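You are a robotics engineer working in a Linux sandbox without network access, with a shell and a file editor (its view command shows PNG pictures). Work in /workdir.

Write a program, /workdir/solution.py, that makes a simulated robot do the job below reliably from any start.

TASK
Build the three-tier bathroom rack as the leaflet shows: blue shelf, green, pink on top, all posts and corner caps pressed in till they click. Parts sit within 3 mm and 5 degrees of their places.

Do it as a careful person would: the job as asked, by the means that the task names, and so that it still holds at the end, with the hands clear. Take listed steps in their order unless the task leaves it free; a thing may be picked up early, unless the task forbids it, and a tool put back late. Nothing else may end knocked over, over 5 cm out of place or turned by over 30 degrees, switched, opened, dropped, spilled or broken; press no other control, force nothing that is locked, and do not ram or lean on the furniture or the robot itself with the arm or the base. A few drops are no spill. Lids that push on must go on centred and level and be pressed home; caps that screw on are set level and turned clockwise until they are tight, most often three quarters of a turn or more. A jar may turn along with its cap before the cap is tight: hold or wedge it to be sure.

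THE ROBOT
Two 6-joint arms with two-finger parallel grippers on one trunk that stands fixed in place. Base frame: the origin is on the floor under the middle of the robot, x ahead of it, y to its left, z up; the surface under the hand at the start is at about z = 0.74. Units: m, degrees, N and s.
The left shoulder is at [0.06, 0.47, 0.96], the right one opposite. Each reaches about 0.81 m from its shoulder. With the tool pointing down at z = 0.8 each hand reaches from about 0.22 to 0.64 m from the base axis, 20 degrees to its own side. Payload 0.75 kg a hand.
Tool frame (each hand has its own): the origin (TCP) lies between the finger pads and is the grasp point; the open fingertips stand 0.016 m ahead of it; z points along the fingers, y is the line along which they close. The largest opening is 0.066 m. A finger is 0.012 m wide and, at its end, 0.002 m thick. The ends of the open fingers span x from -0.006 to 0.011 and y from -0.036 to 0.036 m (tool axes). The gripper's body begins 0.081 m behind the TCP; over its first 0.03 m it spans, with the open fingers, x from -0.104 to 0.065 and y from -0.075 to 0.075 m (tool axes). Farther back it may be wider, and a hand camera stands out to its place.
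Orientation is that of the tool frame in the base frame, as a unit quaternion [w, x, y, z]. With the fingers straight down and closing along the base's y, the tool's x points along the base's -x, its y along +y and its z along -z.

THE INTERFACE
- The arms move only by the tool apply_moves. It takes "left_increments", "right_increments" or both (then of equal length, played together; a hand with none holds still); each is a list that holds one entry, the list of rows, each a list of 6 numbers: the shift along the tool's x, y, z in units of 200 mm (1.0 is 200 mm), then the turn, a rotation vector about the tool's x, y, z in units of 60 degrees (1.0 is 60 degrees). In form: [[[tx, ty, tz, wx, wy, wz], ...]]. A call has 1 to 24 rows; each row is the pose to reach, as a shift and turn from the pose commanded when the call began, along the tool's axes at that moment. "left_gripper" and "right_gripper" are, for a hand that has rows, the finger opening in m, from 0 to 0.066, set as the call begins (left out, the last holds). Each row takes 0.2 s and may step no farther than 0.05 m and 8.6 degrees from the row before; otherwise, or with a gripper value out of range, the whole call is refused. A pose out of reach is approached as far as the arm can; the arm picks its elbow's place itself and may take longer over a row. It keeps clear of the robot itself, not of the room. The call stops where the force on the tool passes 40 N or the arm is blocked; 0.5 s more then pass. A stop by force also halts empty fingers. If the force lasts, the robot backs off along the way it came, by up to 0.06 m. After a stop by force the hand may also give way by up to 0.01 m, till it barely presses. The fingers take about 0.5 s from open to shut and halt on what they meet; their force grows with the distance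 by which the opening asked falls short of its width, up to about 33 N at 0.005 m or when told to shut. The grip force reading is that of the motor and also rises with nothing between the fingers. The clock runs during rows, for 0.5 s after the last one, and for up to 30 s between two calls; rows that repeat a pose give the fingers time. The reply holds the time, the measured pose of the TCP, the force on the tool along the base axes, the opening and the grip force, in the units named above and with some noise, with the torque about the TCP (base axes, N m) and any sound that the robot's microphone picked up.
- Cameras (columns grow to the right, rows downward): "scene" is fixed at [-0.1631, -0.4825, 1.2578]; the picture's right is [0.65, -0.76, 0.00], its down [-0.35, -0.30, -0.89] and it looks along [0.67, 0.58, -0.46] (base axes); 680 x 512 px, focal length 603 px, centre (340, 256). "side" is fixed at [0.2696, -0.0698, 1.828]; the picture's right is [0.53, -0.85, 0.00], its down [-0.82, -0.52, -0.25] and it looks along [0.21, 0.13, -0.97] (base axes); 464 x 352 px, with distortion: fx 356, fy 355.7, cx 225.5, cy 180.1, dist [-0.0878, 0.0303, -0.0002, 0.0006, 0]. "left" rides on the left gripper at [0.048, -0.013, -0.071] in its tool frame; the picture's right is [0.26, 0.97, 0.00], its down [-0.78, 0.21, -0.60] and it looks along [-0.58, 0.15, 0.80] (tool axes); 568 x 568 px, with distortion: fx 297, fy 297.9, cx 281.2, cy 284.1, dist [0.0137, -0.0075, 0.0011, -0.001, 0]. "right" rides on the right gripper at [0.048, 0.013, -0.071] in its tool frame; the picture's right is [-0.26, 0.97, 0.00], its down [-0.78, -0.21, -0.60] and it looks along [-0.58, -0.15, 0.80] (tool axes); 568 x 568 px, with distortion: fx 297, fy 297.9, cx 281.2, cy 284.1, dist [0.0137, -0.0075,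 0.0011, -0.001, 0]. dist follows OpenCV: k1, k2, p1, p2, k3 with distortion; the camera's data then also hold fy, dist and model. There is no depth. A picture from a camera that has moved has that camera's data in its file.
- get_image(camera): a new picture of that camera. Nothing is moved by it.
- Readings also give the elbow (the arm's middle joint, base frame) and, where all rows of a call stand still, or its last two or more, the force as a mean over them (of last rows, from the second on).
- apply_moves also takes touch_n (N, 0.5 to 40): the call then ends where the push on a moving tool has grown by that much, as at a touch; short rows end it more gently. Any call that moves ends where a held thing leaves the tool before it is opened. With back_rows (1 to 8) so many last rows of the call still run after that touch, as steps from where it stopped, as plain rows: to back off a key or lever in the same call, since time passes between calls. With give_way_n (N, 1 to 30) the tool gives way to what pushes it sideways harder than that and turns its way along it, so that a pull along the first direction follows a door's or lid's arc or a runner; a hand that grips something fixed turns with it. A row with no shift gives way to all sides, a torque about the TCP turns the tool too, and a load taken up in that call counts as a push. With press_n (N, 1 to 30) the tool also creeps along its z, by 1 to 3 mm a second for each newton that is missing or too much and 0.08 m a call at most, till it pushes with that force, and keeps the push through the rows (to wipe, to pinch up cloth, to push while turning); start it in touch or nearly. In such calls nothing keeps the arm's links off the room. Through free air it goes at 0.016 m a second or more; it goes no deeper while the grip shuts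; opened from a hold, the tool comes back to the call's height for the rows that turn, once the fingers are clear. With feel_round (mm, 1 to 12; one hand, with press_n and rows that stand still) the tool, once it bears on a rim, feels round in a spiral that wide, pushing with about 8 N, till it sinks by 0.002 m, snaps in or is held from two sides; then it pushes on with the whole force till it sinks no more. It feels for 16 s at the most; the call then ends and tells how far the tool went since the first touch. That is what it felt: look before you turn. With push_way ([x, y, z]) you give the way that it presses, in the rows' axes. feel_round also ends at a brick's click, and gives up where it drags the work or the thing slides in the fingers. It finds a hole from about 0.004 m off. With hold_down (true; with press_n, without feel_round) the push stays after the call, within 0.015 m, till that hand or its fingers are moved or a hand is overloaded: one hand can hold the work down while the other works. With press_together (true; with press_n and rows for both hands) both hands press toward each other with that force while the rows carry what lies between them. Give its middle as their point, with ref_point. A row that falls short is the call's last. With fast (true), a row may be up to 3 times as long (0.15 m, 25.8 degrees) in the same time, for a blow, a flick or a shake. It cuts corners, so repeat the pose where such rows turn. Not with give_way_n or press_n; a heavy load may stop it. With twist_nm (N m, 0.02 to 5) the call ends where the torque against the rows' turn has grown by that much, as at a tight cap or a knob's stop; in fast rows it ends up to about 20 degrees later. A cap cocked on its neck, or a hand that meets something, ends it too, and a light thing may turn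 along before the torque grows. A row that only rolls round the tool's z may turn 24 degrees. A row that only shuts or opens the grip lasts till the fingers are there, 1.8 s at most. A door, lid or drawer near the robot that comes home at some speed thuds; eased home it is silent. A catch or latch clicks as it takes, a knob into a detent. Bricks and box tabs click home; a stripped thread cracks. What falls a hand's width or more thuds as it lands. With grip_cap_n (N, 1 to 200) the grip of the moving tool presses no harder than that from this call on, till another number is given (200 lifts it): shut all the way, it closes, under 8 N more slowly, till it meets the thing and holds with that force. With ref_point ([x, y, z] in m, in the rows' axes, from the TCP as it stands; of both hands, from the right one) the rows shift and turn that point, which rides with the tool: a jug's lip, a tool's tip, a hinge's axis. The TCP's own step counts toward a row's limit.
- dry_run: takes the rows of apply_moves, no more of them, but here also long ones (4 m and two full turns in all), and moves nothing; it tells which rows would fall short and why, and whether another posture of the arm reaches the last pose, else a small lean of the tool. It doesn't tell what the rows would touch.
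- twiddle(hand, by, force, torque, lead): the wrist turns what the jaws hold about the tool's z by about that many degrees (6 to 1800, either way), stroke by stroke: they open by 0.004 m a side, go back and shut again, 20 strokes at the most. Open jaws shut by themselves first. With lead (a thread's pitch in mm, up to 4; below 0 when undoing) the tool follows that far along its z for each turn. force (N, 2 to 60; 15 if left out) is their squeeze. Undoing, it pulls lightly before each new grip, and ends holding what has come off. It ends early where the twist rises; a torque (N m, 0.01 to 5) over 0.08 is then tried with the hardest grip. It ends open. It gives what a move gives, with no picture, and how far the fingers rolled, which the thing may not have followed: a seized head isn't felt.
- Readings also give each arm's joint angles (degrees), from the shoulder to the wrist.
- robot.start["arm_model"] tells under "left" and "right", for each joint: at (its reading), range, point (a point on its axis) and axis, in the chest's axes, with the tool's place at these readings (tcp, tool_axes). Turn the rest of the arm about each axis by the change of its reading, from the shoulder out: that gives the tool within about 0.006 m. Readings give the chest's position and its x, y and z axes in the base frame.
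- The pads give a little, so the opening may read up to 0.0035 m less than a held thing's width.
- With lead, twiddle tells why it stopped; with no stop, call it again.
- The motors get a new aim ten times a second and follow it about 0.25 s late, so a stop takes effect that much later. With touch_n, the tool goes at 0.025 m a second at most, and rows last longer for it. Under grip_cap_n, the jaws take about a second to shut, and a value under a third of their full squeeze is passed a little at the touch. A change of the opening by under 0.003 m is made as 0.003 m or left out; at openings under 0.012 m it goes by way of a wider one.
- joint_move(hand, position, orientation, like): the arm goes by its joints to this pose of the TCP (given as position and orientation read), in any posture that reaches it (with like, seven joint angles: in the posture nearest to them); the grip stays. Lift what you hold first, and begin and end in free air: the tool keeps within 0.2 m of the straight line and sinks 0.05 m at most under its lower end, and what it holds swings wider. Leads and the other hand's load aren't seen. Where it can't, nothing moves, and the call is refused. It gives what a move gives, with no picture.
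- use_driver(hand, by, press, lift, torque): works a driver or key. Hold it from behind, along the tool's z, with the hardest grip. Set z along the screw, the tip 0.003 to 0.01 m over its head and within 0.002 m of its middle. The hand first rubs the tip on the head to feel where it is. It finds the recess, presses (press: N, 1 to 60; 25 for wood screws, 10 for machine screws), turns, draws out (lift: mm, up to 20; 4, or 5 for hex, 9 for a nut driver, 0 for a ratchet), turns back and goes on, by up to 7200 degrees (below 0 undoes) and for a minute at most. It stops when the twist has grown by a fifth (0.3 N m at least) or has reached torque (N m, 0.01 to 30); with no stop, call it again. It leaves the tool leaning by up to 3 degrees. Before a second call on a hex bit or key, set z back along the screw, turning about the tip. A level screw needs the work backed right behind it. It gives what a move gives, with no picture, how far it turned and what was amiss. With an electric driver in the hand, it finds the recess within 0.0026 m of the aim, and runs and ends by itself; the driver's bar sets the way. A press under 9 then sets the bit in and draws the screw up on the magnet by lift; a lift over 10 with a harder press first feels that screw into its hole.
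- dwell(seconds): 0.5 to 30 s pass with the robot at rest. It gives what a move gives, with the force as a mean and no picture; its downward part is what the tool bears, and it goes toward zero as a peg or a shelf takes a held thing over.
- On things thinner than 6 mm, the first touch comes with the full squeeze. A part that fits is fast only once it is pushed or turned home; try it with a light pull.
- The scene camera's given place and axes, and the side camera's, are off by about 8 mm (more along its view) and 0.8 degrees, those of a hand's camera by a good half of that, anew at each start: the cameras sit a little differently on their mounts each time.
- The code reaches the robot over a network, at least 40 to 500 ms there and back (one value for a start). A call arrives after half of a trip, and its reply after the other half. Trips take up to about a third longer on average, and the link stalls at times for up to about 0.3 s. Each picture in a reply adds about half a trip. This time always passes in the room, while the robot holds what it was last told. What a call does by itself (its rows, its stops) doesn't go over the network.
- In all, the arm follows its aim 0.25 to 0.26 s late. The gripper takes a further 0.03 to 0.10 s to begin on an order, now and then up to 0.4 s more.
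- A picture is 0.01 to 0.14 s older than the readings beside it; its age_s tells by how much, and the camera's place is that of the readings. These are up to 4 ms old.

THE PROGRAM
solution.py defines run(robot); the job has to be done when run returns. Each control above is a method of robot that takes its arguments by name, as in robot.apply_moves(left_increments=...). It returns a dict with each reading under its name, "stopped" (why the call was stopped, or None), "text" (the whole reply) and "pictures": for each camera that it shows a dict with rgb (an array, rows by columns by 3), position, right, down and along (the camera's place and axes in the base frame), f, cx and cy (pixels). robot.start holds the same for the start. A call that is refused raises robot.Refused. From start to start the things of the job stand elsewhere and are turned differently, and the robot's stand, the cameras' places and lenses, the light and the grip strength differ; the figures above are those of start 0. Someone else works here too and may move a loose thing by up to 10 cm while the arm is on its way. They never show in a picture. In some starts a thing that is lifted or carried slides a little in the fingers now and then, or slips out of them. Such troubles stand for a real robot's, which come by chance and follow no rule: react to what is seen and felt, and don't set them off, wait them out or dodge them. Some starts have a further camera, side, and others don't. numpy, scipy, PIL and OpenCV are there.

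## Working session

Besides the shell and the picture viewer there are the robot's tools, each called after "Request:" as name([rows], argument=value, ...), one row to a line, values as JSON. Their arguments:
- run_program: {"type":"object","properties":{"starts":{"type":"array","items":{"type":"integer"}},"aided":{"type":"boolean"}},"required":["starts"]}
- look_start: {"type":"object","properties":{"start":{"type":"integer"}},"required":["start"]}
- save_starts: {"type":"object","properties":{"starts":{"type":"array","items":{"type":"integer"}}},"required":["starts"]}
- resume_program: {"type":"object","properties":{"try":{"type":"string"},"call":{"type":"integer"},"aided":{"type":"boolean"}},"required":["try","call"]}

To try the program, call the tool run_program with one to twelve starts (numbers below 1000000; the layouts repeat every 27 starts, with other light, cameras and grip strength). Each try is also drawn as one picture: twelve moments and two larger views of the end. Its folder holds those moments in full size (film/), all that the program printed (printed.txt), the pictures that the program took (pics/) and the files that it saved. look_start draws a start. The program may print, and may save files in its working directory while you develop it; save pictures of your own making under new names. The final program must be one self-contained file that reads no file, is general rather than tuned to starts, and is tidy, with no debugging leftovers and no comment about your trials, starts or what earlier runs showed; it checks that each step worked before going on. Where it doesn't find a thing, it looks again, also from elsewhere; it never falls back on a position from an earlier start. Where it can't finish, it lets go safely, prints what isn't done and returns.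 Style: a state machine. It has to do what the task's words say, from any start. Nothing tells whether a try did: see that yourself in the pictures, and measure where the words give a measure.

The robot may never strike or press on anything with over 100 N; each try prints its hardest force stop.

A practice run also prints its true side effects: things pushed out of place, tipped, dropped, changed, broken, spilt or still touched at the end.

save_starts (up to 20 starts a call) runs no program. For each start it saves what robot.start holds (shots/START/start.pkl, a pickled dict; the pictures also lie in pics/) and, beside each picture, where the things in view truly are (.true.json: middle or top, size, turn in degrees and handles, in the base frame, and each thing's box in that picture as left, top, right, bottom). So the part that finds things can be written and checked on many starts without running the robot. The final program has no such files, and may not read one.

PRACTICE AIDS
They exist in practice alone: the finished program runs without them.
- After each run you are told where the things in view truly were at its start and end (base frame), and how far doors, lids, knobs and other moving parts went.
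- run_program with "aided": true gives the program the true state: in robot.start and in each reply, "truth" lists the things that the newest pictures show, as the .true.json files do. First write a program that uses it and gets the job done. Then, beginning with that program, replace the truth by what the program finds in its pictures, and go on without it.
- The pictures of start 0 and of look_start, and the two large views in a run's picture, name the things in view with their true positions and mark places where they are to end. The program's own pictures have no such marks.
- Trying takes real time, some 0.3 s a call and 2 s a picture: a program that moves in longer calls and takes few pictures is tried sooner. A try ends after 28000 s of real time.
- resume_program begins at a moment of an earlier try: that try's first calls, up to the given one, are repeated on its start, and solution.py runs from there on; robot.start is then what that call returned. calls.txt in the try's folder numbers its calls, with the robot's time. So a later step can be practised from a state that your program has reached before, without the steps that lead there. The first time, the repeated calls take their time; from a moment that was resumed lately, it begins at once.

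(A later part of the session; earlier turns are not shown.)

```bash
cd /workdir && cat src/60_space.py src/65_grips.py src/70_scene.py src/72_chart.py
```

```text
# -------------------------------------------------------------- free space
# An obstacle is a cloud of balls: rows of x, y, z and radius.

ROBOT_FRONT = 0.16
SWEEP = np.array([0.6, 0.6, 0.5, 0.25, 0.25, 0.15])     # how far the hand moves as each joint turns
BODY_MARGIN = 4 * MM        # the hand's body keeps this much farther off than its fingers


def balls(points, radius):
    points = np.reshape(points, (-1, 3))
    return np.c_[points, np.full(len(points), radius)]


def beads(a, b, spacing):
    return np.linspace(a, b, int(norm(np.subtract(b, a)) / spacing) + 2)


def lattice(low, high, spacing):
    """Points that fill a box."""
    ticks = [np.unique(np.linspace(a, b, int((b - a) / spacing) + 2)) for a, b in zip(low, high)]
    return np.stack(np.meshgrid(*ticks), -1).reshape(-1, 3)


def outline(half, height, spacing):
    corners = np.array([[1, 1, 0], [-1, 1, 0], [-1, -1, 0], [1, -1, 0]]) * [*half, 0] + Z * height
    return np.vstack([beads(a, b, spacing) for a, b in zip(corners, np.roll(corners, 1, 0))])


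def shelf_cloud(T):
    half = SHELF_HALF - 2 * MM
    points = [outline(half, -2 * MM, 0.006), outline(half, -0.018, 0.01), outline(half, -0.032, 0.01),
              lattice([*-half, -0.032], [*half, -0.032], 0.03)]
    return np.vstack([balls(carry(T, np.vstack(points)), 2 * MM), balls(carry(T, HOLES - 0.008 * Z), 0.011)])


def pin_cloud(kind, T):
    body = beads(0.004 * Z, (kind.body - 0.006) * Z, 0.007)
    pegs = np.array([-0.009, kind.top - 0.005])[:, None] * Z
    return np.vstack([balls(carry(T, body), kind.radius), balls(carry(T, pegs), 6 * MM)])


def stand_cloud(T):
    half = STAND_HALF - 2 * MM
    points = [outline(half, -2 * MM, 0.005), lattice([*-half, -2 * MM], [*half, -2 * MM], 0.012)]
    return balls(carry(T, np.vstack(points)), 2 * MM)


def arm_cloud(arm, q):
    points, T = arm.chain.frames(arm.bent(q))[0], arm.pose_at(q)
    boxes = hand_boxes(arm.opening)
    return np.vstack([
        balls(beads(points[1], points[2], 0.03), 0.06), balls(beads(points[2], points[3], 0.02), 0.04),
        balls(carry(T, np.vstack([lattice(*box, 0.008) for box in boxes[:12]])), 0.0),
        balls(carry(T, np.vstack([lattice(*box, 0.022) for box in boxes[12:]])), 3 * MM)])


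@dataclass
class Load:
    """What a hand holds."""
    what: object                # a pin's kind or a shelf's colour
    grasp: np.ndarray           # its pose in the tool
    rest: np.ndarray = None     # a pose in which it can be let go
    rough: bool = False         # held so that it can only be put down again

    @property
    def in_line(self):
        """Whether a pin points along the fingers, peg first."""
        return self.grasp[2, 2] < -np.cos(8 * DEG)

    @property
    def box(self):
        if self.what in COLOURS:
            return np.array([[[*-SHELF_HALF, -SHELF_HEIGHT[self.what]], [*SHELF_HALF, 0]]])
        r = self.what.radius
        return np.array([[[-r, -r, -PEG], [r, r, self.what.top]]])

    @property
    def held_at(self):
        """How high up a pin the pads hold it."""
        return carry(inverse(self.grasp), (PAD, 0, FINGERTIP - 6 * MM))[2]

    def cloud(self, T):
        return shelf_cloud(T) if self.what in COLOURS else pin_cloud(self.what, T)


def joint_distance(a, b):
    return np.abs(b - a) @ SWEEP


class Space:
    """The room that an arm has among obstacles, with a given opening and load."""

    def __init__(self, arm, obstacles, opening=None, load=None):
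        self.arm, self.load = arm, load
        self.cloud = np.vstack([np.zeros((0, 4)), *obstacles])
        self.boxes = hand_boxes(arm.opening if opening is None else opening)
        self.fingers, self.body = box_corners(self.boxes[:FINGER_BOXES]), box_corners(self.boxes[FINGER_BOXES:])

    def clearance(self, q, low_work=0.0):
        """The least gap round the arm; low_work lets the fingers that much nearer the table."""
        points, _, T = self.arm.chain.frames(self.arm.bent(q))
        T = shifted(T, self.arm.errors[18:])
        body, tips = carry(T, self.body), carry(T, self.fingers)
        P, radii = carry(inverse(T), self.cloud[:, :3]), self.cloud[:, 3]
        gaps = [0.08, body[:, 2].min() - TABLE - BODY_MARGIN, body[:, 0].min() - ROBOT_FRONT]
        near = (np.abs(P + 0.1 * Z) - radii[:, None] < [0.19, 0.15, 0.2]).all(1)
        if near.any():
            distances = box_distances(P[near], self.boxes) - radii[near, None]
            gaps += [distances[:, :FINGER_BOXES].min(), distances[:, FINGER_BOXES:].min() - BODY_MARGIN]
        if self.load is not None:
            tips = np.vstack([tips, carry(T @ self.load.grasp, box_corners(self.load.box))])
            gaps.append((box_distances(carry(inverse(self.load.grasp), P), self.load.box)[:, 0] - radii).min(initial=1))
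        fore = points[3] - points[2]
        offsets = self.cloud[:, :3] - points[2]
        offsets -= np.clip(offsets @ fore / (fore @ fore), 0, 1)[:, None] * fore
        gaps.append((np.linalg.norm(offsets, axis=1) - radii).min(initial=1) - 0.04)
        return min(*gaps, tips[:, 2].min() - TABLE + low_work)

    @property
    def margin(self):
        return 0.02 if self.arm.calibrated else 0.05

    def passable(self, a, b):
        """Whether the joints may go straight from a to b; close to an end, the gap may be as small as there."""
        count = int(joint_distance(a, b) / 0.025) + 2
        first, last = (self.clearance(q) - 0.006 for q in (a, b))
        return all(self.clearance(a + (b - a) * k / count)
                   > min(first + k * 0.004, last + (count - k) * 0.004, self.margin) for k in range(1, count))

    def raised(self, q, lift):
        """The same tool axes, higher up, and drawn in if the reach needs it."""
        T = self.arm.pose_at(q)
        for inward in (0, 0.03, 0.06, 0.1, 0.15, 0.2):
            higher = self.arm.solve(shifted(T, lift * Z - inward * level(q[0])))
            if higher is not None and np.abs(higher - q).max() < 100 * DEG:
                return higher
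        return q

    def route(self, goal):
        """Joint angles to pass on the way to a goal, or None."""
        start = self.arm.q
        for up, down in ((0, 0), (0.06, 0), (0, 0.06), (0.06, 0.06), (0.13, 0.06), (0.06, 0.13), (0.13, 0.13),
                         (0.24, 0.13), (0.13, 0.24), (0.24, 0.24)):
            stops = [self.raised(q, lift) for q, lift in ((start, up), (goal, down)) if lift]
            if all(self.clearance(q) > self.margin for q in stops) and all(
                    self.passable(a, b) for a, b in zip([start] + stops, stops + [goal])):
                return stops + [goal]
        return self.search(start, goal)

    def search(self, start, goal):
        """Grow ways at random from both ends till two of them meet."""
        random, sides, chain = np.random.default_rng(0), ([[start]], [[goal]]), self.arm.chain
        for n in range(1500):
            own, other = sides[n % 2], sides[1 - n % 2]
            way = own[random.integers(len(own))]
            q = np.clip(way[-1] + random.normal(size=6) * random.uniform(0.03, 0.15) / SWEEP, chain.low, chain.high)
            if self.clearance(q) > self.margin and self.passable(way[-1], q):
                own.append(way + [q])
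                rest = min(other, key=lambda rest: joint_distance(q, rest[-1]))
                if self.passable(q, rest[-1]):
                    return self.shortened((own[-1] + rest[::-1])[::1 - 2 * (n % 2)])[1:]
        return None

    def shortened(self, path):
        if len(path) < 3:
            return path
        k = next(k for k in range(len(path) - 1, 0, -1) if k == 1 or self.passable(path[0], path[k]))
        return path[:1] + self.shortened(path[k:])


# ------------------------------------------------------------------- grips

STANDOFF = 0.055        # a hand takes its last look from this far back


@dataclass
class Grip:
    """One way to hold a part."""
    grasp: np.ndarray       # the part's pose in the tool
    width: float
    opening: float
    cost: float
    slew: float = None      # for a rough grip, how far the part turns as the fingers shut


def backed(T, distance):
    return shifted(T, -distance * T[:3, 2])


def grasp_at(axes, point, depth):
    """A part's pose in a tool with these axes, whose fingertips pass this point of it by depth."""
    return inverse(pose(axes, point - axes @ (PAD, 0, FINGERTIP - depth)))


def top_grips(kind, leans=(0,), peg=False):
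    """Grips from a pin's end: of its top, or of a cap's peg."""
    height, depth, width = ((-8 * MM, 5.5 * MM, 12 * MM) if peg else (8 * MM, 5.5 * MM, 22 * MM) if kind is CAP
                            else (55 * MM, 11 * MM, 18 * MM))
    return [Grip(grasp_at(aimed(spin * DEG, lean * DEG + np.pi * peg, roll), height * Z, depth),
                 width, width + 16 * MM, (lean / 25) ** 2)
            for lean in leans for spin in range(0, 360, 15) for roll in (0, np.pi)[:1 + bool(lean)]]


def side_grips(kind, height, width, play=14 * MM, skews=None):
    """Grips of a lying pin, whose x points down. Skews turn the hand from square to it, for rough grips."""
    grips = []
    for askew, spin, lean, roll in product(skews or (0,), range(-24, 25, 8), range(-54, 55, 6), (0, np.pi)):
        opening = width + play - abs(spin) / 6 * MM
        axes = turn(X * askew * DEG) @ aimed(spin * DEG, (90 + lean) * DEG, roll)
        corner = 4.8 * MM * abs(axes[0, 0]) + (opening / 2 + 2 * MM) * abs(axes[0, 1])
        depth = min((kind.radius - 1.0 * MM - corner) / axes[0, 2], kind.radius - 2.5 * MM)
        if depth > 3.5 * MM:
            slew = wrapped(askew, 90)
            cost = (spin / 20) ** 2 + (lean / 30) ** 2 + (slew / 20) ** 2
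            grips.append(Grip(grasp_at(axes, height * Z, depth), width, opening, cost, skews and slew * DEG))
    return grips


PEG_GRIPS = side_grips(CAP, -10.5 * MM, 12 * MM)
HEAD_GRIPS = side_grips(CAP, 6 * MM, 22 * MM, 12 * MM)
ROUGH_GRIPS = (side_grips(CAP, 6 * MM, 23 * MM, 10 * MM, (0, -12, 12, -24, 24, -36, 36))
               + side_grips(CAP, 2 * MM, 32 * MM, 10 * MM, (90, 78, 102, 66, 114)))
LYING_POST_GRIPS = side_grips(POST, 20 * MM, 18 * MM) + side_grips(POST, 46 * MM, 18 * MM)


def wall_grips():
    """Grips of a shelf by one of its walls."""
    grips = []
    for side, slip, lean, roll in product(range(4), (0, -0.02, 0.02, -0.04, 0.04), (0, -12, 12, -24, 24), (0, np.pi)):
        outward, along = level(side * np.pi / 2), level((side + 1) * np.pi / 2)
        point = outward * (SHELF_HALF[side % 2] - SHELF_WALL / 2) + along * slip - 0.012 * Z
        if side % 2 or abs(slip) < 0.03:
            grips.append(Grip(grasp_at(aimed(heading(along), lean * DEG, roll), point, 0.012), SHELF_WALL, 0.024,
                              0.4 * (1 - side % 2) + (slip / 0.025) ** 2 + (lean / 15) ** 2))
    return grips


WALL_GRIPS = wall_grips()
STAND_GRIPS = top_grips(POST, (0, 9, 18, 27, 36, 45))
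READY_GRIPS = top_grips(POST)
READY_GRASP = READY_GRIPS[0].grasp


def strain(arm, q):
    """A cost for a posture near the joints' limits, or far from where the arm is."""
    room = np.minimum(q - arm.chain.low, arm.chain.high - q)
    return 0.5 * np.exp(-room / (5 * DEG)).sum() + 0.06 * np.abs(q - arm.q).sum() + 0.1 * q[3] ** 2


def best_grip(arm, obstacles, part, grips, further=lambda grip: 0.0):
    """The best of these grips that the arm can reach for a part at this pose, with its cost.

    further gives what it costs to go on with a grip, or None if that can't be done.
    """
    options = []
    for grip in grips:
        tool = part @ inverse(grip.grasp)
        q = arm.solve(tool)
        if q is not None:
            options.append((grip.cost + strain(arm, q), grip, tool, q))
    best, spaces = (np.inf, None), {}
    for cost, grip, tool, q in sorted(options, key=lambda option: option[0]):
        if cost >= best[0]:
            break
        way = [q] + [arm.solve(backed(tool, back)) for back in (0.015, STANDOFF)]
        if any(q is None for q in way) or np.abs(np.diff(way, axis=0)).max() > 50 * DEG:
            continue
        if grip.opening not in spaces:
            spaces[grip.opening] = Space(arm, obstacles, grip.opening)
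        room = min(spaces[grip.opening].clearance(q, low_work=0.02) for q in way)
        extra = further(grip) if room > 0 else None
        if extra is not None:
            best = min(best, (cost + extra + 3 * np.exp(-room / (4 * MM)), grip), key=lambda option: option[0])
    return best


# --------------------------------------------------------------- the scene

LEAFLET_RISE = np.array([0.12, 0, 0.28])        # from the leaflet's foot to its top, on the safe side


@dataclass(eq=False)
class Pin:
    """A post or cap. If it lies, its x points down."""
    kind: PinKind
    pose: np.ndarray

    @property
    def upright(self):
        return abs(self.pose[2, 2]) > 0.7

    @property
    def middle(self):
        return carry(self.pose, (self.kind.top - PEG) / 2 * Z)

    @property
    def pieces(self):
        return [carry(self.pose, piece) for piece in self.kind.pieces]


class Scene:
    """Where things were last seen, and how far the rack has got.

    Till the room is charted, it is taken to be as tight as the robot allows.
    """

    def __init__(self, shoulder):
        self.charted = False
        self.front, self.wall = ROBOT_FRONT, shoulder[1] + 0.14
        self.leaflet = beads((0.61, -0.35, TABLE), (0.61, 0.45, TABLE), 0.01)
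        self.border = -0.3      # other people's things may stand to the right of this
        self.shelves = {}       # those that are loose; the blue one carries the rack
        self.pins = []          # those that are loose
        self.stand = None
        self.tiers = 1
        self.seated = set()     # tier and corner of each pin in the rack
        self.clicked = set()

    def tier_pose(self, tier):
        return shifted(self.shelves['blue'], tier * TIER * Z)

    def seat(self, tier, corner):
        return self.tier_pose(tier) @ pose(None, HOLES[corner])

    def note_tier(self, T):
        """Place the rack by a sight of one of its shelves, keeping the corners' numbers."""
        yaw = heading(self.shelves['blue'][:3, 0])
        yaw += wrapped(heading(T[:3, 0]) - yaw, np.pi)
        self.shelves['blue'] = flat_pose(T[0, 3], T[1, 3], TABLE + SHELF_HEIGHT['blue'], yaw)

    def rack_pins(self):
        standing = sorted(self.seated) if 'blue' in self.shelves else []
        return [Pin(TIER_PINS[tier], self.seat(tier, corner)) for tier, corner in standing]

    def loose(self, kind):
        return [pin for pin in self.pins if pin.kind is kind]

    def room(self):
        """Clouds of the wall, the leaflet and whatever may stand where no one has looked."""
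        clouds = [balls((0.4, self.wall + 100, 0.9), 100),
                  balls(self.leaflet[::3, None] + beads(np.zeros(3), LEAFLET_RISE, 0.025), 5 * MM),
                  balls(lattice((0.28, self.border, TABLE), (0.8, self.border, TABLE + 0.13), 0.035), 0.01),
                  balls(lattice((0.28, -0.85, TABLE + 0.15), (0.8, self.border - 0.02, TABLE + 0.15), 0.04), 0.01)]
        if not self.charted:
            clouds.append(balls(lattice((0.3, -0.45, TABLE + 0.09), (0.7, 0.8, TABLE + 0.09), 0.04), 0.01))
        return clouds

    def fixtures(self):
        return self.room() + ([] if self.stand is None else [stand_cloud(self.stand)])

    def obstacles(self, *without):
        """Clouds of everything but some loose pins or shelves."""
        clouds = [shelf_cloud(T) for colour, T in self.shelves.items() if colour not in without]
        clouds += [shelf_cloud(self.tier_pose(tier)) for tier in range(1, self.tiers)]
        clouds += [pin_cloud(pin.kind, pin.pose) for pin in self.pins + self.rack_pins() if pin not in without]
        return self.fixtures() + clouds


# ------------------------------------------------------- charting the table

CELL = 2 * MM


def blurred(layer, width):
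    return cv2.GaussianBlur(layer, (0, 0), width / CELL)


def clearest(shots, point, count):
    """The pictures that show a point from nearest by."""
    showing = [shot for shot in shots if shot.lookup(shot.free, shot.pixels(point))]
    return sorted(showing, key=lambda shot: norm(shot.eye[:3, 3] - point))[:count]


def agreed_pin(shots, kind, expected, prior):
    """Fit a pin in each picture by itself. Gives the mean share and the best of the poses."""
    fits = [fit([shot], pin_marks(kind), expected, prior, (7, 5, 3, 2, 2)) for shot in shots]
    best = max(fits, key=lambda found: found.hits * found.share ** 2, default=None)
    return sum(found.hits for found in fits) / max(sum(found.count for found in fits), 30), best and best.pose


def lying(kind, middle, yaw):
    """The pose of a pin that lies with its middle at a point."""
    return pose(frame_along(level(yaw), -Z), middle - (kind.top - PEG) / 2 * level(yaw))


def footprint(kind, yaw):
    """A filter that answers to a lying pin with nothing grey round it."""
    half = int((kind.top + PEG) / 2 / CELL) + 6
    inside = np.zeros((2 * half + 1,) * 2, np.uint8)
    for piece in kind.pieces:
        corners = carry(lying(kind, np.zeros(3), yaw), piece)[:, 1::-1] / CELL + half
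        cv2.fillConvexPoly(inside, cv2.convexHull(np.rint(16 * corners).astype(np.int32)), 1, shift=4)
    around = cv2.dilate(inside, np.ones((7, 7), np.uint8)) - inside
    return np.float32(inside / inside.sum() - around / around.sum())


class Chart:
    """Lays what many pictures show on level planes over a patch of the table."""

    def __init__(self, shots, low, high):
        self.shots, self.low = shots, np.array(low[:2], float)
        self.xs, self.ys = (np.arange(low[k], high[k], CELL) for k in (0, 1))
        self.cells = np.stack(np.broadcast_arrays(self.xs[:, None], self.ys, 0.0), -1)

    def layer(self, feature, height):
        """Each cell's mean of a feature over the pictures, the near and steep ones counting most."""
        total, cover = np.zeros((2, *self.cells.shape[:2]), np.float32)
        for shot in self.shots:
            eye = shot.eye[:3, 3]
            near = np.ix_(np.abs(self.xs - eye[0]) < 0.5, np.abs(self.ys - eye[1]) < 0.5)
            P = carry(inverse(shot.eye), self.cells[near] + height * Z)
            uv = shot.project(P)
            weight = shot.lookup(shot.free, uv) * (P[..., 2] > 0.05) * (
                0.1 * max(eye[2] - height, 0) / np.linalg.norm(P, axis=-1) ** 3)
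            total[near] += weight * shot.lookup(getattr(shot, feature), uv)
            cover[near] += weight
        return total / (cover + 0.03)

    def within(self, T, half):
        """The cells inside a rectangle."""
        return (np.abs(carry(inverse(T), self.cells + T[2, 3] * Z)[..., :2]) < half).all(-1)

    def hide(self, pieces):
        self.shots = [shot.without(pieces) for shot in self.shots]

    def room(self):
        """The table's front edge, the wall on its left, and points on the leaflet's foot."""
        wood = self.layer('woodness', TABLE)
        rows = (wood > 0.5).sum(1) > 0.4 / CELL
        columns = (wood[rows] > 0.5).sum(0) > 0.06 / CELL
        if not rows.any() or not columns.any():
            raise Trouble('the table is not seen')
        front, wall = self.xs[rows].min(), self.ys[columns].max()
        white = self.layer('greyness', TABLE) > 0.7
        white &= (self.cells[..., 0] > front + 0.25) & (self.cells[..., 1] < wall - 0.03)
        sheets = blobs(cv2.morphologyEx(np.uint8(white), cv2.MORPH_OPEN, np.ones((1, 25), np.uint8)), 10, 600)
        foot = [self.cells[sheet[:, j].argmax(), j] for sheet in sheets[:1] for j in np.flatnonzero(sheet.any(0))[::5]]
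        return front, wall, np.reshape(foot, (-1, 3)) + TABLE * Z

    def stand(self, free):
        """The stand's pose, from its pattern of posts and empty holes."""
        posts = np.min([self.layer('greyness', STAND_TOP + height) for height in (0.012, 0.035, 0.058)], 0)
        spots = np.maximum(posts, self.layer('darkness', STAND_TOP))
        spots = (blurred(spots, 3 * MM) - blurred(spots, 12 * MM)) * free
        margin, best = int(0.11 / CELL), (0, None)
        padded = np.pad(np.tanh(2 * spots), margin)
        for yaw in np.arange(0, 180, 1.0) * DEG:
            offsets = np.rint(SOCKETS @ about_z(yaw).T / CELL).astype(int) + margin
            score = sum(padded[i:i + len(self.xs), j:j + len(self.ys)] for i, j, _ in offsets) / len(SOCKETS)
            if score.max() > best[0]:
                x, y, _ = self.cells[np.unravel_index(score.argmax(), score.shape)]
                best = score.max(), flat_pose(x, y, STAND_TOP, yaw)
        print('    stand score', best[0])
        return best[1] if best[0] > 0.45 else None

    def standing_pin(self, kind, seat):
        """The pin that stands in this seat, or None."""
        expected = pose(None, seat)
        shots = clearest(self.shots, carry(expected, kind.body / 2 * Z), 4)
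        share, T = agreed_pin(shots, kind, expected, spread_in(expected, (3, 3, 1.5), (1, 1, 0.1)))
        axis = carry(expected, beads(0.2 * kind.body * Z, kind.body * Z, 0.01))
        grey = [shot.lookup(shot.greyness, uv)[shot.lookup(shot.free, uv)] for shot in shots
                for uv in [shot.pixels(axis)]]
        grey = np.concatenate([[0], *grey]).mean()
        print('    standing', round(share, 2), round(grey, 2), len(shots))
        return Pin(kind, T) if share > 0.4 and grey > 0.7 else None

    def lying_pins(self, floor, free, kinds=(POST, CAP)):
        """The posts and caps that lie on a level floor, with their middles in the free cells."""
        grey, pins = self.layer('greyness', floor + 0.01), []
        for kind in kinds:
            yaws = np.arange(24) * np.pi / (24 if kind is POST else 12)
            scores = np.array([cv2.filter2D(grey, -1, footprint(kind, yaw)) for yaw in yaws]) * free
            for _ in range(10):
                k, i, j = np.unravel_index(scores.argmax(), scores.shape)
                if scores[k, i, j] < 0.45:
                    break
                middle = self.cells[i, j] + (floor + kind.radius) * Z
                shots = clearest(self.shots, middle, 3)
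                guesses = [lying(kind, middle, yaws[k] + n * np.pi / 2) for n in range(1 if kind is POST else 4)]
                share, T = max((agreed_pin(shots, kind, T, spread_in(T, (1, 4, 4), (25, 1.5, 0.1))) for T in guesses),
                               key=lambda option: option[0])
                print('    lying', kind.name, middle, round(scores[k, i, j], 2), round(share, 2), len(shots))
                covered = self.within(flat_pose(*middle, yaws[k]), ((kind.top + PEG) / 2 + 4 * MM, 0.016))
                scores[:, covered] = 0
                if share > 0.6:
                    pins.append(Pin(kind, T))
                    free = free & ~covered
        return pins
```

```bash
cd /workdir && cat src/75_hands.py src/80_eyes.py
```

```text
# ------------------------------------------------------- what the hands do

SEARCH_PATTERN = np.array([0 * X, 0 * X, X, -X, Y, -Y]) * 1.5 * MM
HANDOVER_GRIPS = {'post': top_grips(POST), 'head': top_grips(CAP), 'peg': top_grips(CAP, peg=True)}


def sight_pin(shots, kind, expected, prior, reaches=(12, 8, 5, 3, 2, 2)):
    return fit(shots, pin_marks(kind), expected, prior, reaches)


class Hands:
    """The two arms' skills. Each checks its own result and raises Trouble if it is amiss."""

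    def __init__(self, robot):
        self.left, self.right = Arm(robot, 'left'), Arm(robot, 'right')
        self.scene = Scene(self.left.chain.shoulder)

    def other(self, arm):
        return self.right if arm is self.left else self.left

    def other_cloud(self, arm):
        other = self.other(arm)
        held = [] if other.load is None else [other.load.cloud(other.pose @ other.load.grasp)]
        return np.vstack([arm_cloud(other, other.q)] + held)

    # Travel

    def travel(self, arm, q, opening=None):
        """Go to a posture round all that is known. False if there is no way."""
        widest = max(arm.opening, opening or 0)
        if Space(arm, [self.other_cloud(arm)], widest, arm.load).clearance(q, low_work=1) < 0.018:
            return False
        route = Space(arm, self.scene.obstacles() + [self.other_cloud(arm)], widest, arm.load).route(q)
        if route is not None:
            arm.swing(*route, opening=opening)
        return route is not None

    def park(self, arm):
        rest = arm.chain.shoulder + (0.27, -0.06 * np.sign(arm.chain.shoulder[1]), 0.15)
        axes = aimed(arm.azimuth(rest), 0, np.clip(arm.q[5], -90 * DEG, 90 * DEG))
        if not self.travel(arm, arm.solve(pose(axes, rest))):
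            raise Trouble(f'the {arm.side} arm finds no way to its rest')

    def go(self, arm, T, opening=None):
        """Go to a tool pose, sending the other arm away if it is in the way."""
        q = arm.solve(T)
        if q is None:
            raise Trouble(f'out of the {arm.side} arm\'s reach')
        if not self.travel(arm, q, opening):
            self.park(self.other(arm))
            if not self.travel(arm, q, opening):
                raise Trouble(f'the {arm.side} arm finds no way')

    # Gripping

    def close_on(self, arm, tool, grip, what):
        """Come in along the fingers, shut them, and feel whether the part is between them."""
        arm.slide(backed(tool, 4 * MM))
        arm.settle(backed(tool, 2 * MM), (PAD, 0, FINGERTIP), (0.8 * MM, 1.2 * MM, 1.8 * MM), twist=1.5 * DEG)
        if norm(gap(tool, arm.pose)[:3]) > 6 * MM:
            raise Trouble(f'something is in the way of the {arm.side} hand')
        arm.slide(tool, touching=True)
        if not max(grip.width - 5 * MM, 0.8 * MM) < arm.grip(0) < grip.width + 3 * MM:
            width = arm.opening
            arm.grip(grip.opening)
            arm.slide(backed(tool, STANDOFF))
            raise Trouble(f'the {arm.side} hand shut to {width / MM:.1f} mm on a {what}')

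    def let_go(self, arm, play=12 * MM, back=0.045):
        """Open a little and draw back along the fingers."""
        arm.load = None
        arm.grip(arm.opening + play)
        for distance in (back, back / 2):
            if arm.line_to(backed(arm.pose, distance), 0.01) is not None:
                return arm.slide(backed(arm.pose, distance))

    def gauge_pin(self, arm, shot):
        """Measure how the pin sits in the fingers."""
        kind, grasp = arm.load.what, arm.load.grasp
        prior = belief((2 * MM, 0.5 * MM, 2 * MM), (0.6 * DEG, 4 * DEG, 0.6 * DEG), shot.tool[:3, :3])
        found = sight_pin([shot], kind, shot.tool @ grasp, prior, (10, 7, 5, 3, 2, 2))
        DEBUG('gauge', shot, kind, found, shot.tool @ grasp)
        if found.share < 0.4:
            raise Trouble(f'the {kind.name} is not seen in the {arm.side} hand')
        arm.load.grasp = inverse(shot.tool) @ found.pose

    def pick_pin(self, arm, pin, grips):
        """Take a loose post or cap, after a close look at it."""
        for _ in range(4):
            _, grip = best_grip(arm, self.scene.obstacles(pin), pin.pose, grips)
            if grip is None:
                raise Trouble(f'the {arm.side} hand has no grip on a {pin.kind.name}')
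            hover = backed(pin.pose @ inverse(grip.grasp), STANDOFF)
            way = gap(hover, arm.pose)
            if norm(way[:3]) < 8 * MM and norm(way[3:]) < 7 * DEG and abs(arm.opening - grip.opening) < 4 * MM:
                break
            self.go(arm, hover, grip.opening)
            shot = arm.look()
            prior = (spread_in(pin.pose, (8, 8, 2), (1.5, 1.5, 0.1)) if pin.upright
                     else spread_in(pin.pose, (2, 8, 8), (15, 1.5, 0.1)))
            found = sight_pin([shot], pin.kind, pin.pose, prior)
            DEBUG('pick', shot, pin.kind, found, pin.pose)
            if found.share < 0.45:
                raise Trouble(f'the {pin.kind.name} is not where it was')
            pin.pose = found.pose
        else:
            raise Trouble(f'the {pin.kind.name} keeps shifting')
        self.close_on(arm, pin.pose @ inverse(grip.grasp), grip, pin.kind.name)
        self.scene.pins.remove(pin)
        arm.load = Load(pin.kind, inverse(arm.pose) @ pin.pose)
        arm.slide(shifted(arm.pose, 0.03 * Z), 0.008)
        self.gauge_pin(arm, arm.look())
        return grip

    # From hand to hand

    def plan_handover(self, giver, grips):
        """A posture of the giver from which the other hand can take the pin, and that grip."""
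        taker, side = self.other(giver), np.sign(giver.chain.shoulder[1])
        random, options = np.random.default_rng(0), []
        for _ in range(2500):
            place = random.uniform((0.32, -0.2, 0.93), (0.52, 0.2, 1.15))
            azimuth, tilt, roll = random.uniform((10, 20, -180), (110, 100, 180)) * DEG
            tool, grip = pose(aimed(side * azimuth, tilt, roll), place), grips[random.integers(len(grips))]
            q_take = taker.solve(tool)
            q_give = None if q_take is None else giver.solve(tool @ grip.grasp @ inverse(giver.load.grasp))
            if q_give is not None:
                sight = unit(tool[:3, :3] @ (0.07 * Z - taker.mount[:3, 3]))
                cost = strain(taker, q_take) + strain(giver, q_give) + 2 * sight[2] + 3 * place[2]
                options.append((cost, q_give, tool, grip))
        obstacles, best = self.scene.obstacles(), (np.inf, None, None)
        for cost, q_give, tool, grip in sorted(options, key=lambda option: option[0]):
            if cost >= best[0]:
                break
            way = [taker.solve(backed(tool, back)) for back in (0, STANDOFF)]
            away = giver.solve(backed(giver.pose_at(q_give), 0.045))
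            if way[1] is None or away is None or np.abs([way[1] - way[0], away - q_give]).max() > 30 * DEG:
                continue
            room = min([Space(taker, obstacles, grip.opening).clearance(q) for q in way]
                       + [Space(giver, obstacles, None, giver.load).clearance(q) for q in (q_give, away)])
            between = Space(taker, [arm_cloud(giver, q_give)], grip.opening).clearance(way[0])
            if room > 0.022 and between > 1 * MM:
                best = min(best, (cost + 2 * np.exp(-between / (3 * MM)), q_give, grip), key=lambda b: b[0])
        if best[1] is None:
            raise Trouble('no way to pass the part from hand to hand')
        return best[1:]

    def hand_over(self, giver):
        """The other hand takes the pin by its free end."""
        taker, load = self.other(giver), giver.load
        if load.what is POST:
            if load.held_at > POST.body / 2:
                load.grasp = load.grasp @ POST_ENDS_SWAPPED
            grips = HANDOVER_GRIPS['post']
        else:
            grips = HANDOVER_GRIPS['peg' if load.held_at > 0 else 'head']
        q, grip = self.plan_handover(giver, grips)
        print('handover', q / DEG, giver.pose_at(q)[:3, 3], taker.solve(giver.pose_at(q) @ load.grasp @ inverse(grip.grasp)) / DEG)
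        self.go(giver, giver.pose_at(q))
        pin = giver.pose @ load.grasp
        self.go(taker, backed(pin @ inverse(grip.grasp), STANDOFF), grip.opening)
        giver.grip(0)
        pin, shot = giver.pose @ load.grasp, taker.look()
        found = sight_pin([shot], load.what, pin, spread_in(pin, 3, (2, 2, 0.1)))
        DEBUG('take', shot, load.what, found, pin)
        if found.share < 0.35:
            raise Trouble(f'the {taker.side} hand does not see the {load.what.name} that it is to take')
        self.close_on(taker, found.pose @ inverse(grip.grasp), grip, load.what.name)
        taker.load = Load(load.what, inverse(taker.pose) @ found.pose)
        self.let_go(giver)

    # Building

    def sight_tier(self, shot, tier):
        """The pose of the rack's top shelf."""
        expected, load = self.scene.tier_pose(tier), shot.arm.load
        pins, hidden = self.scene.rack_pins(), None
        if load is not None and load.what in COLOURS:
            hidden = cv2.dilate(shot.coloured(load.what).astype(np.uint8), np.ones((25, 25), np.uint8))
        elif load is not None:
            pins.append(Pin(load.what, shot.tool @ load.grasp))
        view = shot.without([carry(pin.pose, piece) for pin in pins if pin.pose[2, 3] > expected[2, 3] - 0.01
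                             for piece in pin.kind.pieces], hidden)
        found = refine_shelf(view, COLOURS[tier], expected, spread_in(expected, (10, 10, 3), (1, 1, 3)))
        DEBUG('tier', view, COLOURS[tier], found, expected)
        if not good_shelf(found):
            raise Trouble('the rack is not where it was')
        self.scene.note_tier(found.pose)
        return found.pose

    def pose_over(self, seat, grasp, centre):
        """The tool pose that brings a held pin to a seat, with the camera over the shelf."""
        arm, options = self.left, []
        space = Space(arm, self.scene.obstacles())
        for spin in np.arange(24) * np.pi / 12:
            tool = seat @ pose(turn(Z * spin)) @ inverse(grasp)
            way = [arm.solve(shifted(tool, lift * Z)) for lift in (-0.005, 0.045)]
            if way[0] is not None and way[1] is not None and space.clearance(way[1]) > 0.01:
                facing = unit(centre - seat[:3, 3]) @ tool[:3, 0]
                options.append((strain(arm, way[0]) + strain(arm, way[1]) - min(facing, 0.6), tool))
        if not options:
            raise Trouble('a corner of the rack is out of reach')
        return min(options, key=lambda option: option[0])[1]

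    def seat_pin(self, tier, corner):
        """Put the left hand's pin into a corner and let go. True if it has clicked."""
        arm, scene = self.left, self.scene
        tool = self.pose_over(scene.seat(tier, corner), arm.load.grasp, scene.tier_pose(tier)[:3, 3])
        self.go(arm, shifted(tool, 0.04 * Z))
        clicks = arm.clicks
        for offset in SEARCH_PATTERN:
            shot = arm.look()
            self.gauge_pin(arm, shot)
            shelf, grasp = self.sight_tier(shot, tier), arm.load.grasp
            seat = pose(frame_along(shelf[:3, 2], (shot.tool @ grasp)[:3, 0]),
                        carry(shelf, HOLES[corner]) + offset)
            tool, tip = seat @ inverse(grasp), carry(grasp, -PEG * Z)
            if self.feel_in(tool, tip, PEG):
                break
            arm.slide(shifted(tool, 0.04 * Z))
        else:
            raise Trouble(f'the {arm.load.what.name} does not find its hole')
        clicked = arm.clicks > clicks or arm.press(tip, 20, 5 * MM)
        scene.seated.add((tier, corner))
        self.let_go(arm)
        return clicked

    def feel_in(self, tool, point, depth, twist=1.0 * DEG):
        """Lower the left hand's load over the last bit of a plug fit. False if it sits on the rim."""
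        arm = self.left
        above = shifted(tool, (depth + 4 * MM) * Z)
        arm.slide(above)
        m = arm.settle(above, point, axes=np.eye(3), twist=twist)
        for lift, leeway in ((depth - 8 * MM, 5 * MM), (0, 6 * MM)):
            arm.slide(shifted(tool, lift * Z), 0.004, touching=True)
            print('  feel_in', round(m, 2), lift, (carry(arm.pose, point) - carry(tool, point)) / MM, arm.force)
            if (carry(arm.pose, point) - carry(tool, point))[2] > lift + leeway:
                return False
        return True

    def press_home(self, tier, corner, height, opening):
        """Press with the fingertips on a corner of the rack, this high above a shelf. True if it clicks."""
        arm, scene = self.left, self.scene
        grasp = grasp_at(DOWN, height * Z, 0)
        tool = self.pose_over(scene.seat(tier, corner), grasp, scene.tier_pose(tier)[:3, 3])
        self.go(arm, shifted(tool, 0.04 * Z), opening)
        shelf = self.sight_tier(arm.look(), tier)
        tip = np.array([PAD, 0, FINGERTIP])
        tool = shifted(tool, carry(shelf, HOLES[corner] + height * Z) - carry(tool, tip))
        arm.slide(shifted(tool, 6 * MM * Z))
        arm.settle(shifted(tool, 6 * MM * Z), tip)
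        arm.slide(tool, 0.004, touching=True)
        clicked = arm.press(tip, 32, 8 * MM)
        arm.slide(shifted(tool, 0.03 * Z))
        return clicked

    # Shelves

    def gauge_shelf(self, arm, shot):
        """Measure how the shelf sits in the fingers."""
        colour, expected = arm.load.what, shot.tool @ arm.load.grasp
        found = refine_shelf(shot, colour, expected, belief(4 * MM, 3 * DEG))
        DEBUG('held', shot, colour, found, expected)
        if not good_shelf(found, 25):
            raise Trouble(f'the {colour} shelf is not seen in the hand')
        arm.load.grasp = inverse(shot.tool) @ found.pose

    def shelf_goal(self, grasp, place, heights):
        """Cost and tool pose for holding a shelf at a place, either way round, and this far above it."""
        arm, options = self.left, []
        for half_turn in (0, np.pi):
            tool = place @ pose(turn(Z * half_turn)) @ inverse(grasp)
            way = [arm.solve(shifted(tool, lift * Z)) for lift in heights]
            if all(q is not None for q in way):
                options.append((max(strain(arm, q) for q in way), tool))
        return min(options, key=lambda option: option[0], default=(None, None))

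    def pick_shelf(self, colour, place):
        """Take a shelf by a wall, so that it can be set down at this place."""
        arm, scene = self.left, self.scene
        for _ in range(4):
            shelf = scene.shelves[colour]
            _, grip = best_grip(arm, scene.obstacles(colour), shelf, WALL_GRIPS,
                                lambda grip: self.shelf_goal(grip.grasp, place, (-0.005, 0.05))[0])
            if grip is None:
                raise Trouble(f'no grip on the {colour} shelf')
            hover = backed(shelf @ inverse(grip.grasp), STANDOFF)
            way = gap(hover, arm.pose)
            if norm(way[:3]) < 8 * MM and norm(way[3:]) < 5 * DEG:
                break
            self.go(arm, hover, grip.opening)
            shot = arm.look()
            found = refine_shelf(shot, colour, shelf, spread_in(shelf, (10, 10, 3), (1, 1, 3)))
            DEBUG('shelf', shot, colour, found, shelf)
            if not good_shelf(found):
                raise Trouble(f'the {colour} shelf is not where it was')
            scene.shelves[colour] = found.pose
        else:
            raise Trouble(f'the {colour} shelf keeps shifting')
        self.close_on(arm, shelf @ inverse(grip.grasp), grip, 'shelf')
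        arm.load = Load(colour, inverse(arm.pose) @ scene.shelves.pop(colour))
        arm.slide(shifted(arm.pose, 0.03 * Z), 0.008)
        self.gauge_shelf(arm, arm.look())

    def set_shelf_down(self, place):
        arm, colour = self.left, self.left.load.what
        _, tool = self.shelf_goal(arm.load.grasp, place, (0, 0.04))
        self.go(arm, shifted(tool, 0.04 * Z))
        self.gauge_shelf(arm, arm.look())
        _, tool = self.shelf_goal(arm.load.grasp, place, (0, 0.04))
        arm.slide(shifted(tool, -3 * MM * Z), 0.008, touching=True)
        self.scene.shelves[colour] = tool @ arm.load.grasp
        self.let_go(arm, 18 * MM)

    def seat_shelf(self):
        """Lower the held shelf on to the four posts and let go."""
        arm, scene = self.left, self.scene
        tier = scene.tiers
        for offset in SEARCH_PATTERN:
            _, tool = self.shelf_goal(arm.load.grasp, scene.tier_pose(tier), (0, 0.04))
            aside = (carry(tool, arm.load.grasp[:3, 3]) - tool[:3, 3]) * [1, 1, 0]
            self.go(arm, shifted(tool, aside + 0.045 * Z))
            self.sight_tier(arm.look(), tier - 1)
            place = shifted(scene.tier_pose(tier), offset)
            self.go(arm, shifted(self.shelf_goal(arm.load.grasp, place, (0, 0.04))[1], 0.03 * Z))
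            self.gauge_shelf(arm, arm.look())
            _, tool = self.shelf_goal(arm.load.grasp, place, (0, 0.04))
            if self.feel_in(tool, arm.load.grasp[:3, 3], PEG, 0.35 * DEG):
                self.gauge_shelf(arm, arm.look())
                heights = carry(arm.pose @ arm.load.grasp, HOLES)[:, 2] - place[2, 3]
                print('  corner heights', heights / MM)
                if heights.max() < 7 * MM:
                    scene.tiers += 1
                    return self.let_go(arm, 18 * MM)
            arm.slide(shifted(arm.pose, 0.03 * Z))
            self.gauge_shelf(arm, arm.look())
        raise Trouble('the shelf does not find the posts')


# -------------------------------------------------------- what the eyes do

SHELF_LOOKOUTS = ((0.42, 0.16), (0.40, 0.44), (0.60, 0.52), (0.58, 0.22), (0.45, 0.62), (0.45, -0.05))
TABLE_LOOKOUTS = ((0.36, 0.70), (0.58, 0.62), (0.34, 0.48), (0.60, 0.40), (0.33, 0.24), (0.60, 0.20),
                  (0.46, 0.12), (0.62, 0.04), (0.33, 0.04), (0.33, -0.08), (0.62, -0.04), (0.48, -0.12),
                  (0.62, -0.20), (0.31, -0.20), (0.56, -0.34), (0.34, -0.34))
WHOLE_TABLE = (0.14, -0.56), (FARTHEST, 1.1)


class Eyes:
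    """Looks for the parts with the hand cameras and keeps the scene up to date."""

    def __init__(self, hands):
        self.hands, self.scene = hands, hands.scene
        self.random = np.random.default_rng(0)
        self.first_shots = []

    def look_at(self, arm, point, distances=(0.17, 0.3), choices=12):
        """A picture of a point, from the steepest of some random postures that show it."""
        space, options = Space(arm, self.scene.obstacles(), None if arm.load else OPEN, arm.load), []
        for n in range(8000):
            distance = self.random.uniform(*distances) + 0.04 * (n // 1000)
            swerve, tilt, roll = self.random.uniform((-50, -25, -130), (50, 55, 130)) * DEG
            axes = aimed(arm.azimuth(point) + swerve, tilt, roll)
            tool = pose(axes, point - axes @ (-0.12 * distance, 0, distance))
            q = arm.solve(tool)
            if q is not None and space.clearance(q) > space.margin + 5 * MM:
                slant = angle_between(carry(tool, arm.mount[:3, 3]) - point, Z)
                options.append((2 * slant ** 2 + strain(arm, q), tool))
            if len(options) >= choices or options and n > 2000:
                break
        else:
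            raise Trouble(f'the {arm.side} camera cannot be brought to see a place')
        self.hands.go(arm, min(options, key=lambda option: option[0])[1], None if arm.load else OPEN)
        shot = arm.look()
        return shot if arm.load is None else shot.without(Pin(arm.load.what, shot.tool @ arm.load.grasp).pieces)

    def look_round(self, points):
        hands = self.hands
        return [self.look_at(hands.left if point[1] > 0 else hands.right, np.array(point)) for point in points]

    # Before the work

    def spot_shelves(self, shot):
        found = {colour: find_shelf(shot, colour, TABLE + SHELF_HEIGHT[colour]) for colour in COLOURS}
        found = {colour: sight for colour, sight in found.items() if sight is not None}
        self.scene.shelves.update({colour: sight.pose for colour, sight in found.items()})
        return found

    def find_shelves(self):
        for x, y in SHELF_LOOKOUTS * 2:
            self.spot_shelves(self.look_at(self.hands.left, np.array([x, y, TABLE]), (0.26, 0.36)))
            if len(self.scene.shelves) == len(COLOURS):
                return
        raise Trouble('not all shelves are seen')

    def calibrate(self):
        """Look at the shelves from many sides till each arm's errors are known."""
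        hands, scene = self.hands, self.scene
        calibration, self.first_shots = Calibration([hands.left, hands.right]), []
        for arm, farthest in ((hands.left, 0.28), (hands.right, 0.36)):
            hands.park(hands.other(arm))
            for n in range(30):
                nearest = min(COLOURS, key=lambda colour: scene.shelves[colour][1, 3])
                colour = COLOURS[n % 3] if arm is hands.left else nearest
                shot = self.look_at(arm, scene.shelves[colour][:3, 3], (0.14, farthest), choices=1)
                self.first_shots.append(shot)
                for colour, found in self.spot_shelves(shot).items():
                    calibration.add(shot, colour, found)
                useful = {tuple(view[1]) for view in calibration.views if view[0] is arm}
                if len(useful) > 3 and calibration.solve() < 2.5 and len(useful) >= 12:
                    break
            else:
                raise Trouble(f'the {arm.side} arm cannot be calibrated')
            arm.calibrated = True
            print(arm.side, n, np.median(calibration.misfits), arm.errors / np.r_[[DEG] * 12, [MM] * 3, [DEG] * 3, [MM] * 3])
        print('sd', np.sqrt(np.diag(calibration.covariance))[:42].reshape(2, 21) / np.r_[[DEG] * 12, [MM] * 3, [DEG] * 3, [MM] * 3])
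        for shot in self.first_shots:
            shot.relocate()

    # Taking stock

    def best_sight(self, shots, colour, height):
        """The pose of a level shelf at about this height, from the pictures that show most of it."""
        shots = sorted(shots, key=lambda shot: -(shot.coloured(colour) & shot.free).sum())[:4]
        sights = [sight for sight in (find_shelf(shot, colour, height) for shot in shots) if sight is not None]
        return max(sights, key=lambda sight: sight.hits).pose if sights else None

    def chart_shelves(self, shots):
        scene = self.scene
        top = self.best_sight(shots, COLOURS[scene.tiers - 1], scene.tier_pose(scene.tiers - 1)[2, 3])
        if top is None:
            return False
        scene.note_tier(top)
        for colour in COLOURS[scene.tiers:]:
            T = self.best_sight(shots, colour, TABLE + SHELF_HEIGHT[colour])
            if T is None:
                return False
            scene.shelves[colour] = T
        return True

    def bare_cells(self, chart):
        """The cells of the table on which nothing big stands; what does stand there is hidden."""
        scene, (x, y, _) = self.scene, np.moveaxis(chart.cells, -1, 0)
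        bare = (x > scene.front) & (y < scene.wall - 8 * MM)
        if len(scene.leaflet):
            bare &= x < np.interp(y, scene.leaflet[:, 1], scene.leaflet[:, 0] - 8 * MM, np.inf, np.inf)
        for T in scene.shelves.values():
            bare &= ~chart.within(T, SHELF_HALF)
        hulls = [carry(T, shelf_hull(colour)) for colour, T in scene.shelves.items()]
        hulls += [carry(scene.tier_pose(tier), shelf_hull(COLOURS[tier])) for tier in range(1, scene.tiers)]
        chart.hide(hulls + [piece for pin in scene.rack_pins() for piece in pin.pieces])
        return bare

    def chart_lying(self, chart, bare, posts):
        """The pins that lie on the table round the stand and its posts."""
        stand = carry(self.scene.stand, box_corners(np.array([[[*-STAND_HALF, TABLE - STAND_TOP], [*STAND_HALF, 0]]])))
        chart.hide([stand] + [piece for post in posts for piece in post.pieces])
        return chart.lying_pins(TABLE, bare & ~chart.within(self.scene.stand, STAND_HALF))

    def missing(self, kind):
        """How many pins of a kind are not accounted for."""
        scene, loads = self.scene, [arm.load for arm in (self.hands.left, self.hands.right) if arm.load]
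        known = [pin.kind for pin in scene.pins + scene.rack_pins()] + [load.what for load in loads]
        return len(HOLES) * TIER_PINS.count(kind) - known.count(kind)

    def take_stock(self, shots):
        """Bring the scene up to date. True if every part is accounted for."""
        scene = self.scene
        if not scene.charted:
            scene.front, scene.wall, scene.leaflet = Chart(shots + self.first_shots, *WHOLE_TABLE).room()
        if not self.chart_shelves(shots):
            return False
        chart = Chart(shots, *WHOLE_TABLE)
        bare = self.bare_cells(chart)
        stand = chart.stand(bare)
        if stand is None:
            return False
        scene.stand, scene.pins = stand, []
        posts = [chart.standing_pin(POST, socket) for socket in carry(stand, SOCKETS)]
        scene.pins = [post for post in posts if post is not None]
        for pin in self.chart_lying(chart, bare, scene.pins):
            if self.missing(pin.kind) > 0:
                scene.pins.append(pin)
        rightmost = min([pin.middle[1] for pin in scene.pins] + list(carry(stand, outline(STAND_HALF, 0, 0.1))[:, 1]))
        scene.border = min(scene.border, rightmost - 0.07) if scene.charted else rightmost - 0.12
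        scene.charted = True
        return not self.missing(POST) and not self.missing(CAP)

    def survey(self):
        """Look over the whole table, and again from elsewhere if something isn't found."""
        shots = []
        for round_ in range(3):
            places = TABLE_LOOKOUTS + self.random.normal(0, 0.03 * round_, (len(TABLE_LOOKOUTS), 2))
            shots += self.look_round([(x, min(y, self.scene.wall - 0.06), TABLE) for x, y in places])
            self.last = shots
            if self.take_stock(shots):
                return True
        return False
```

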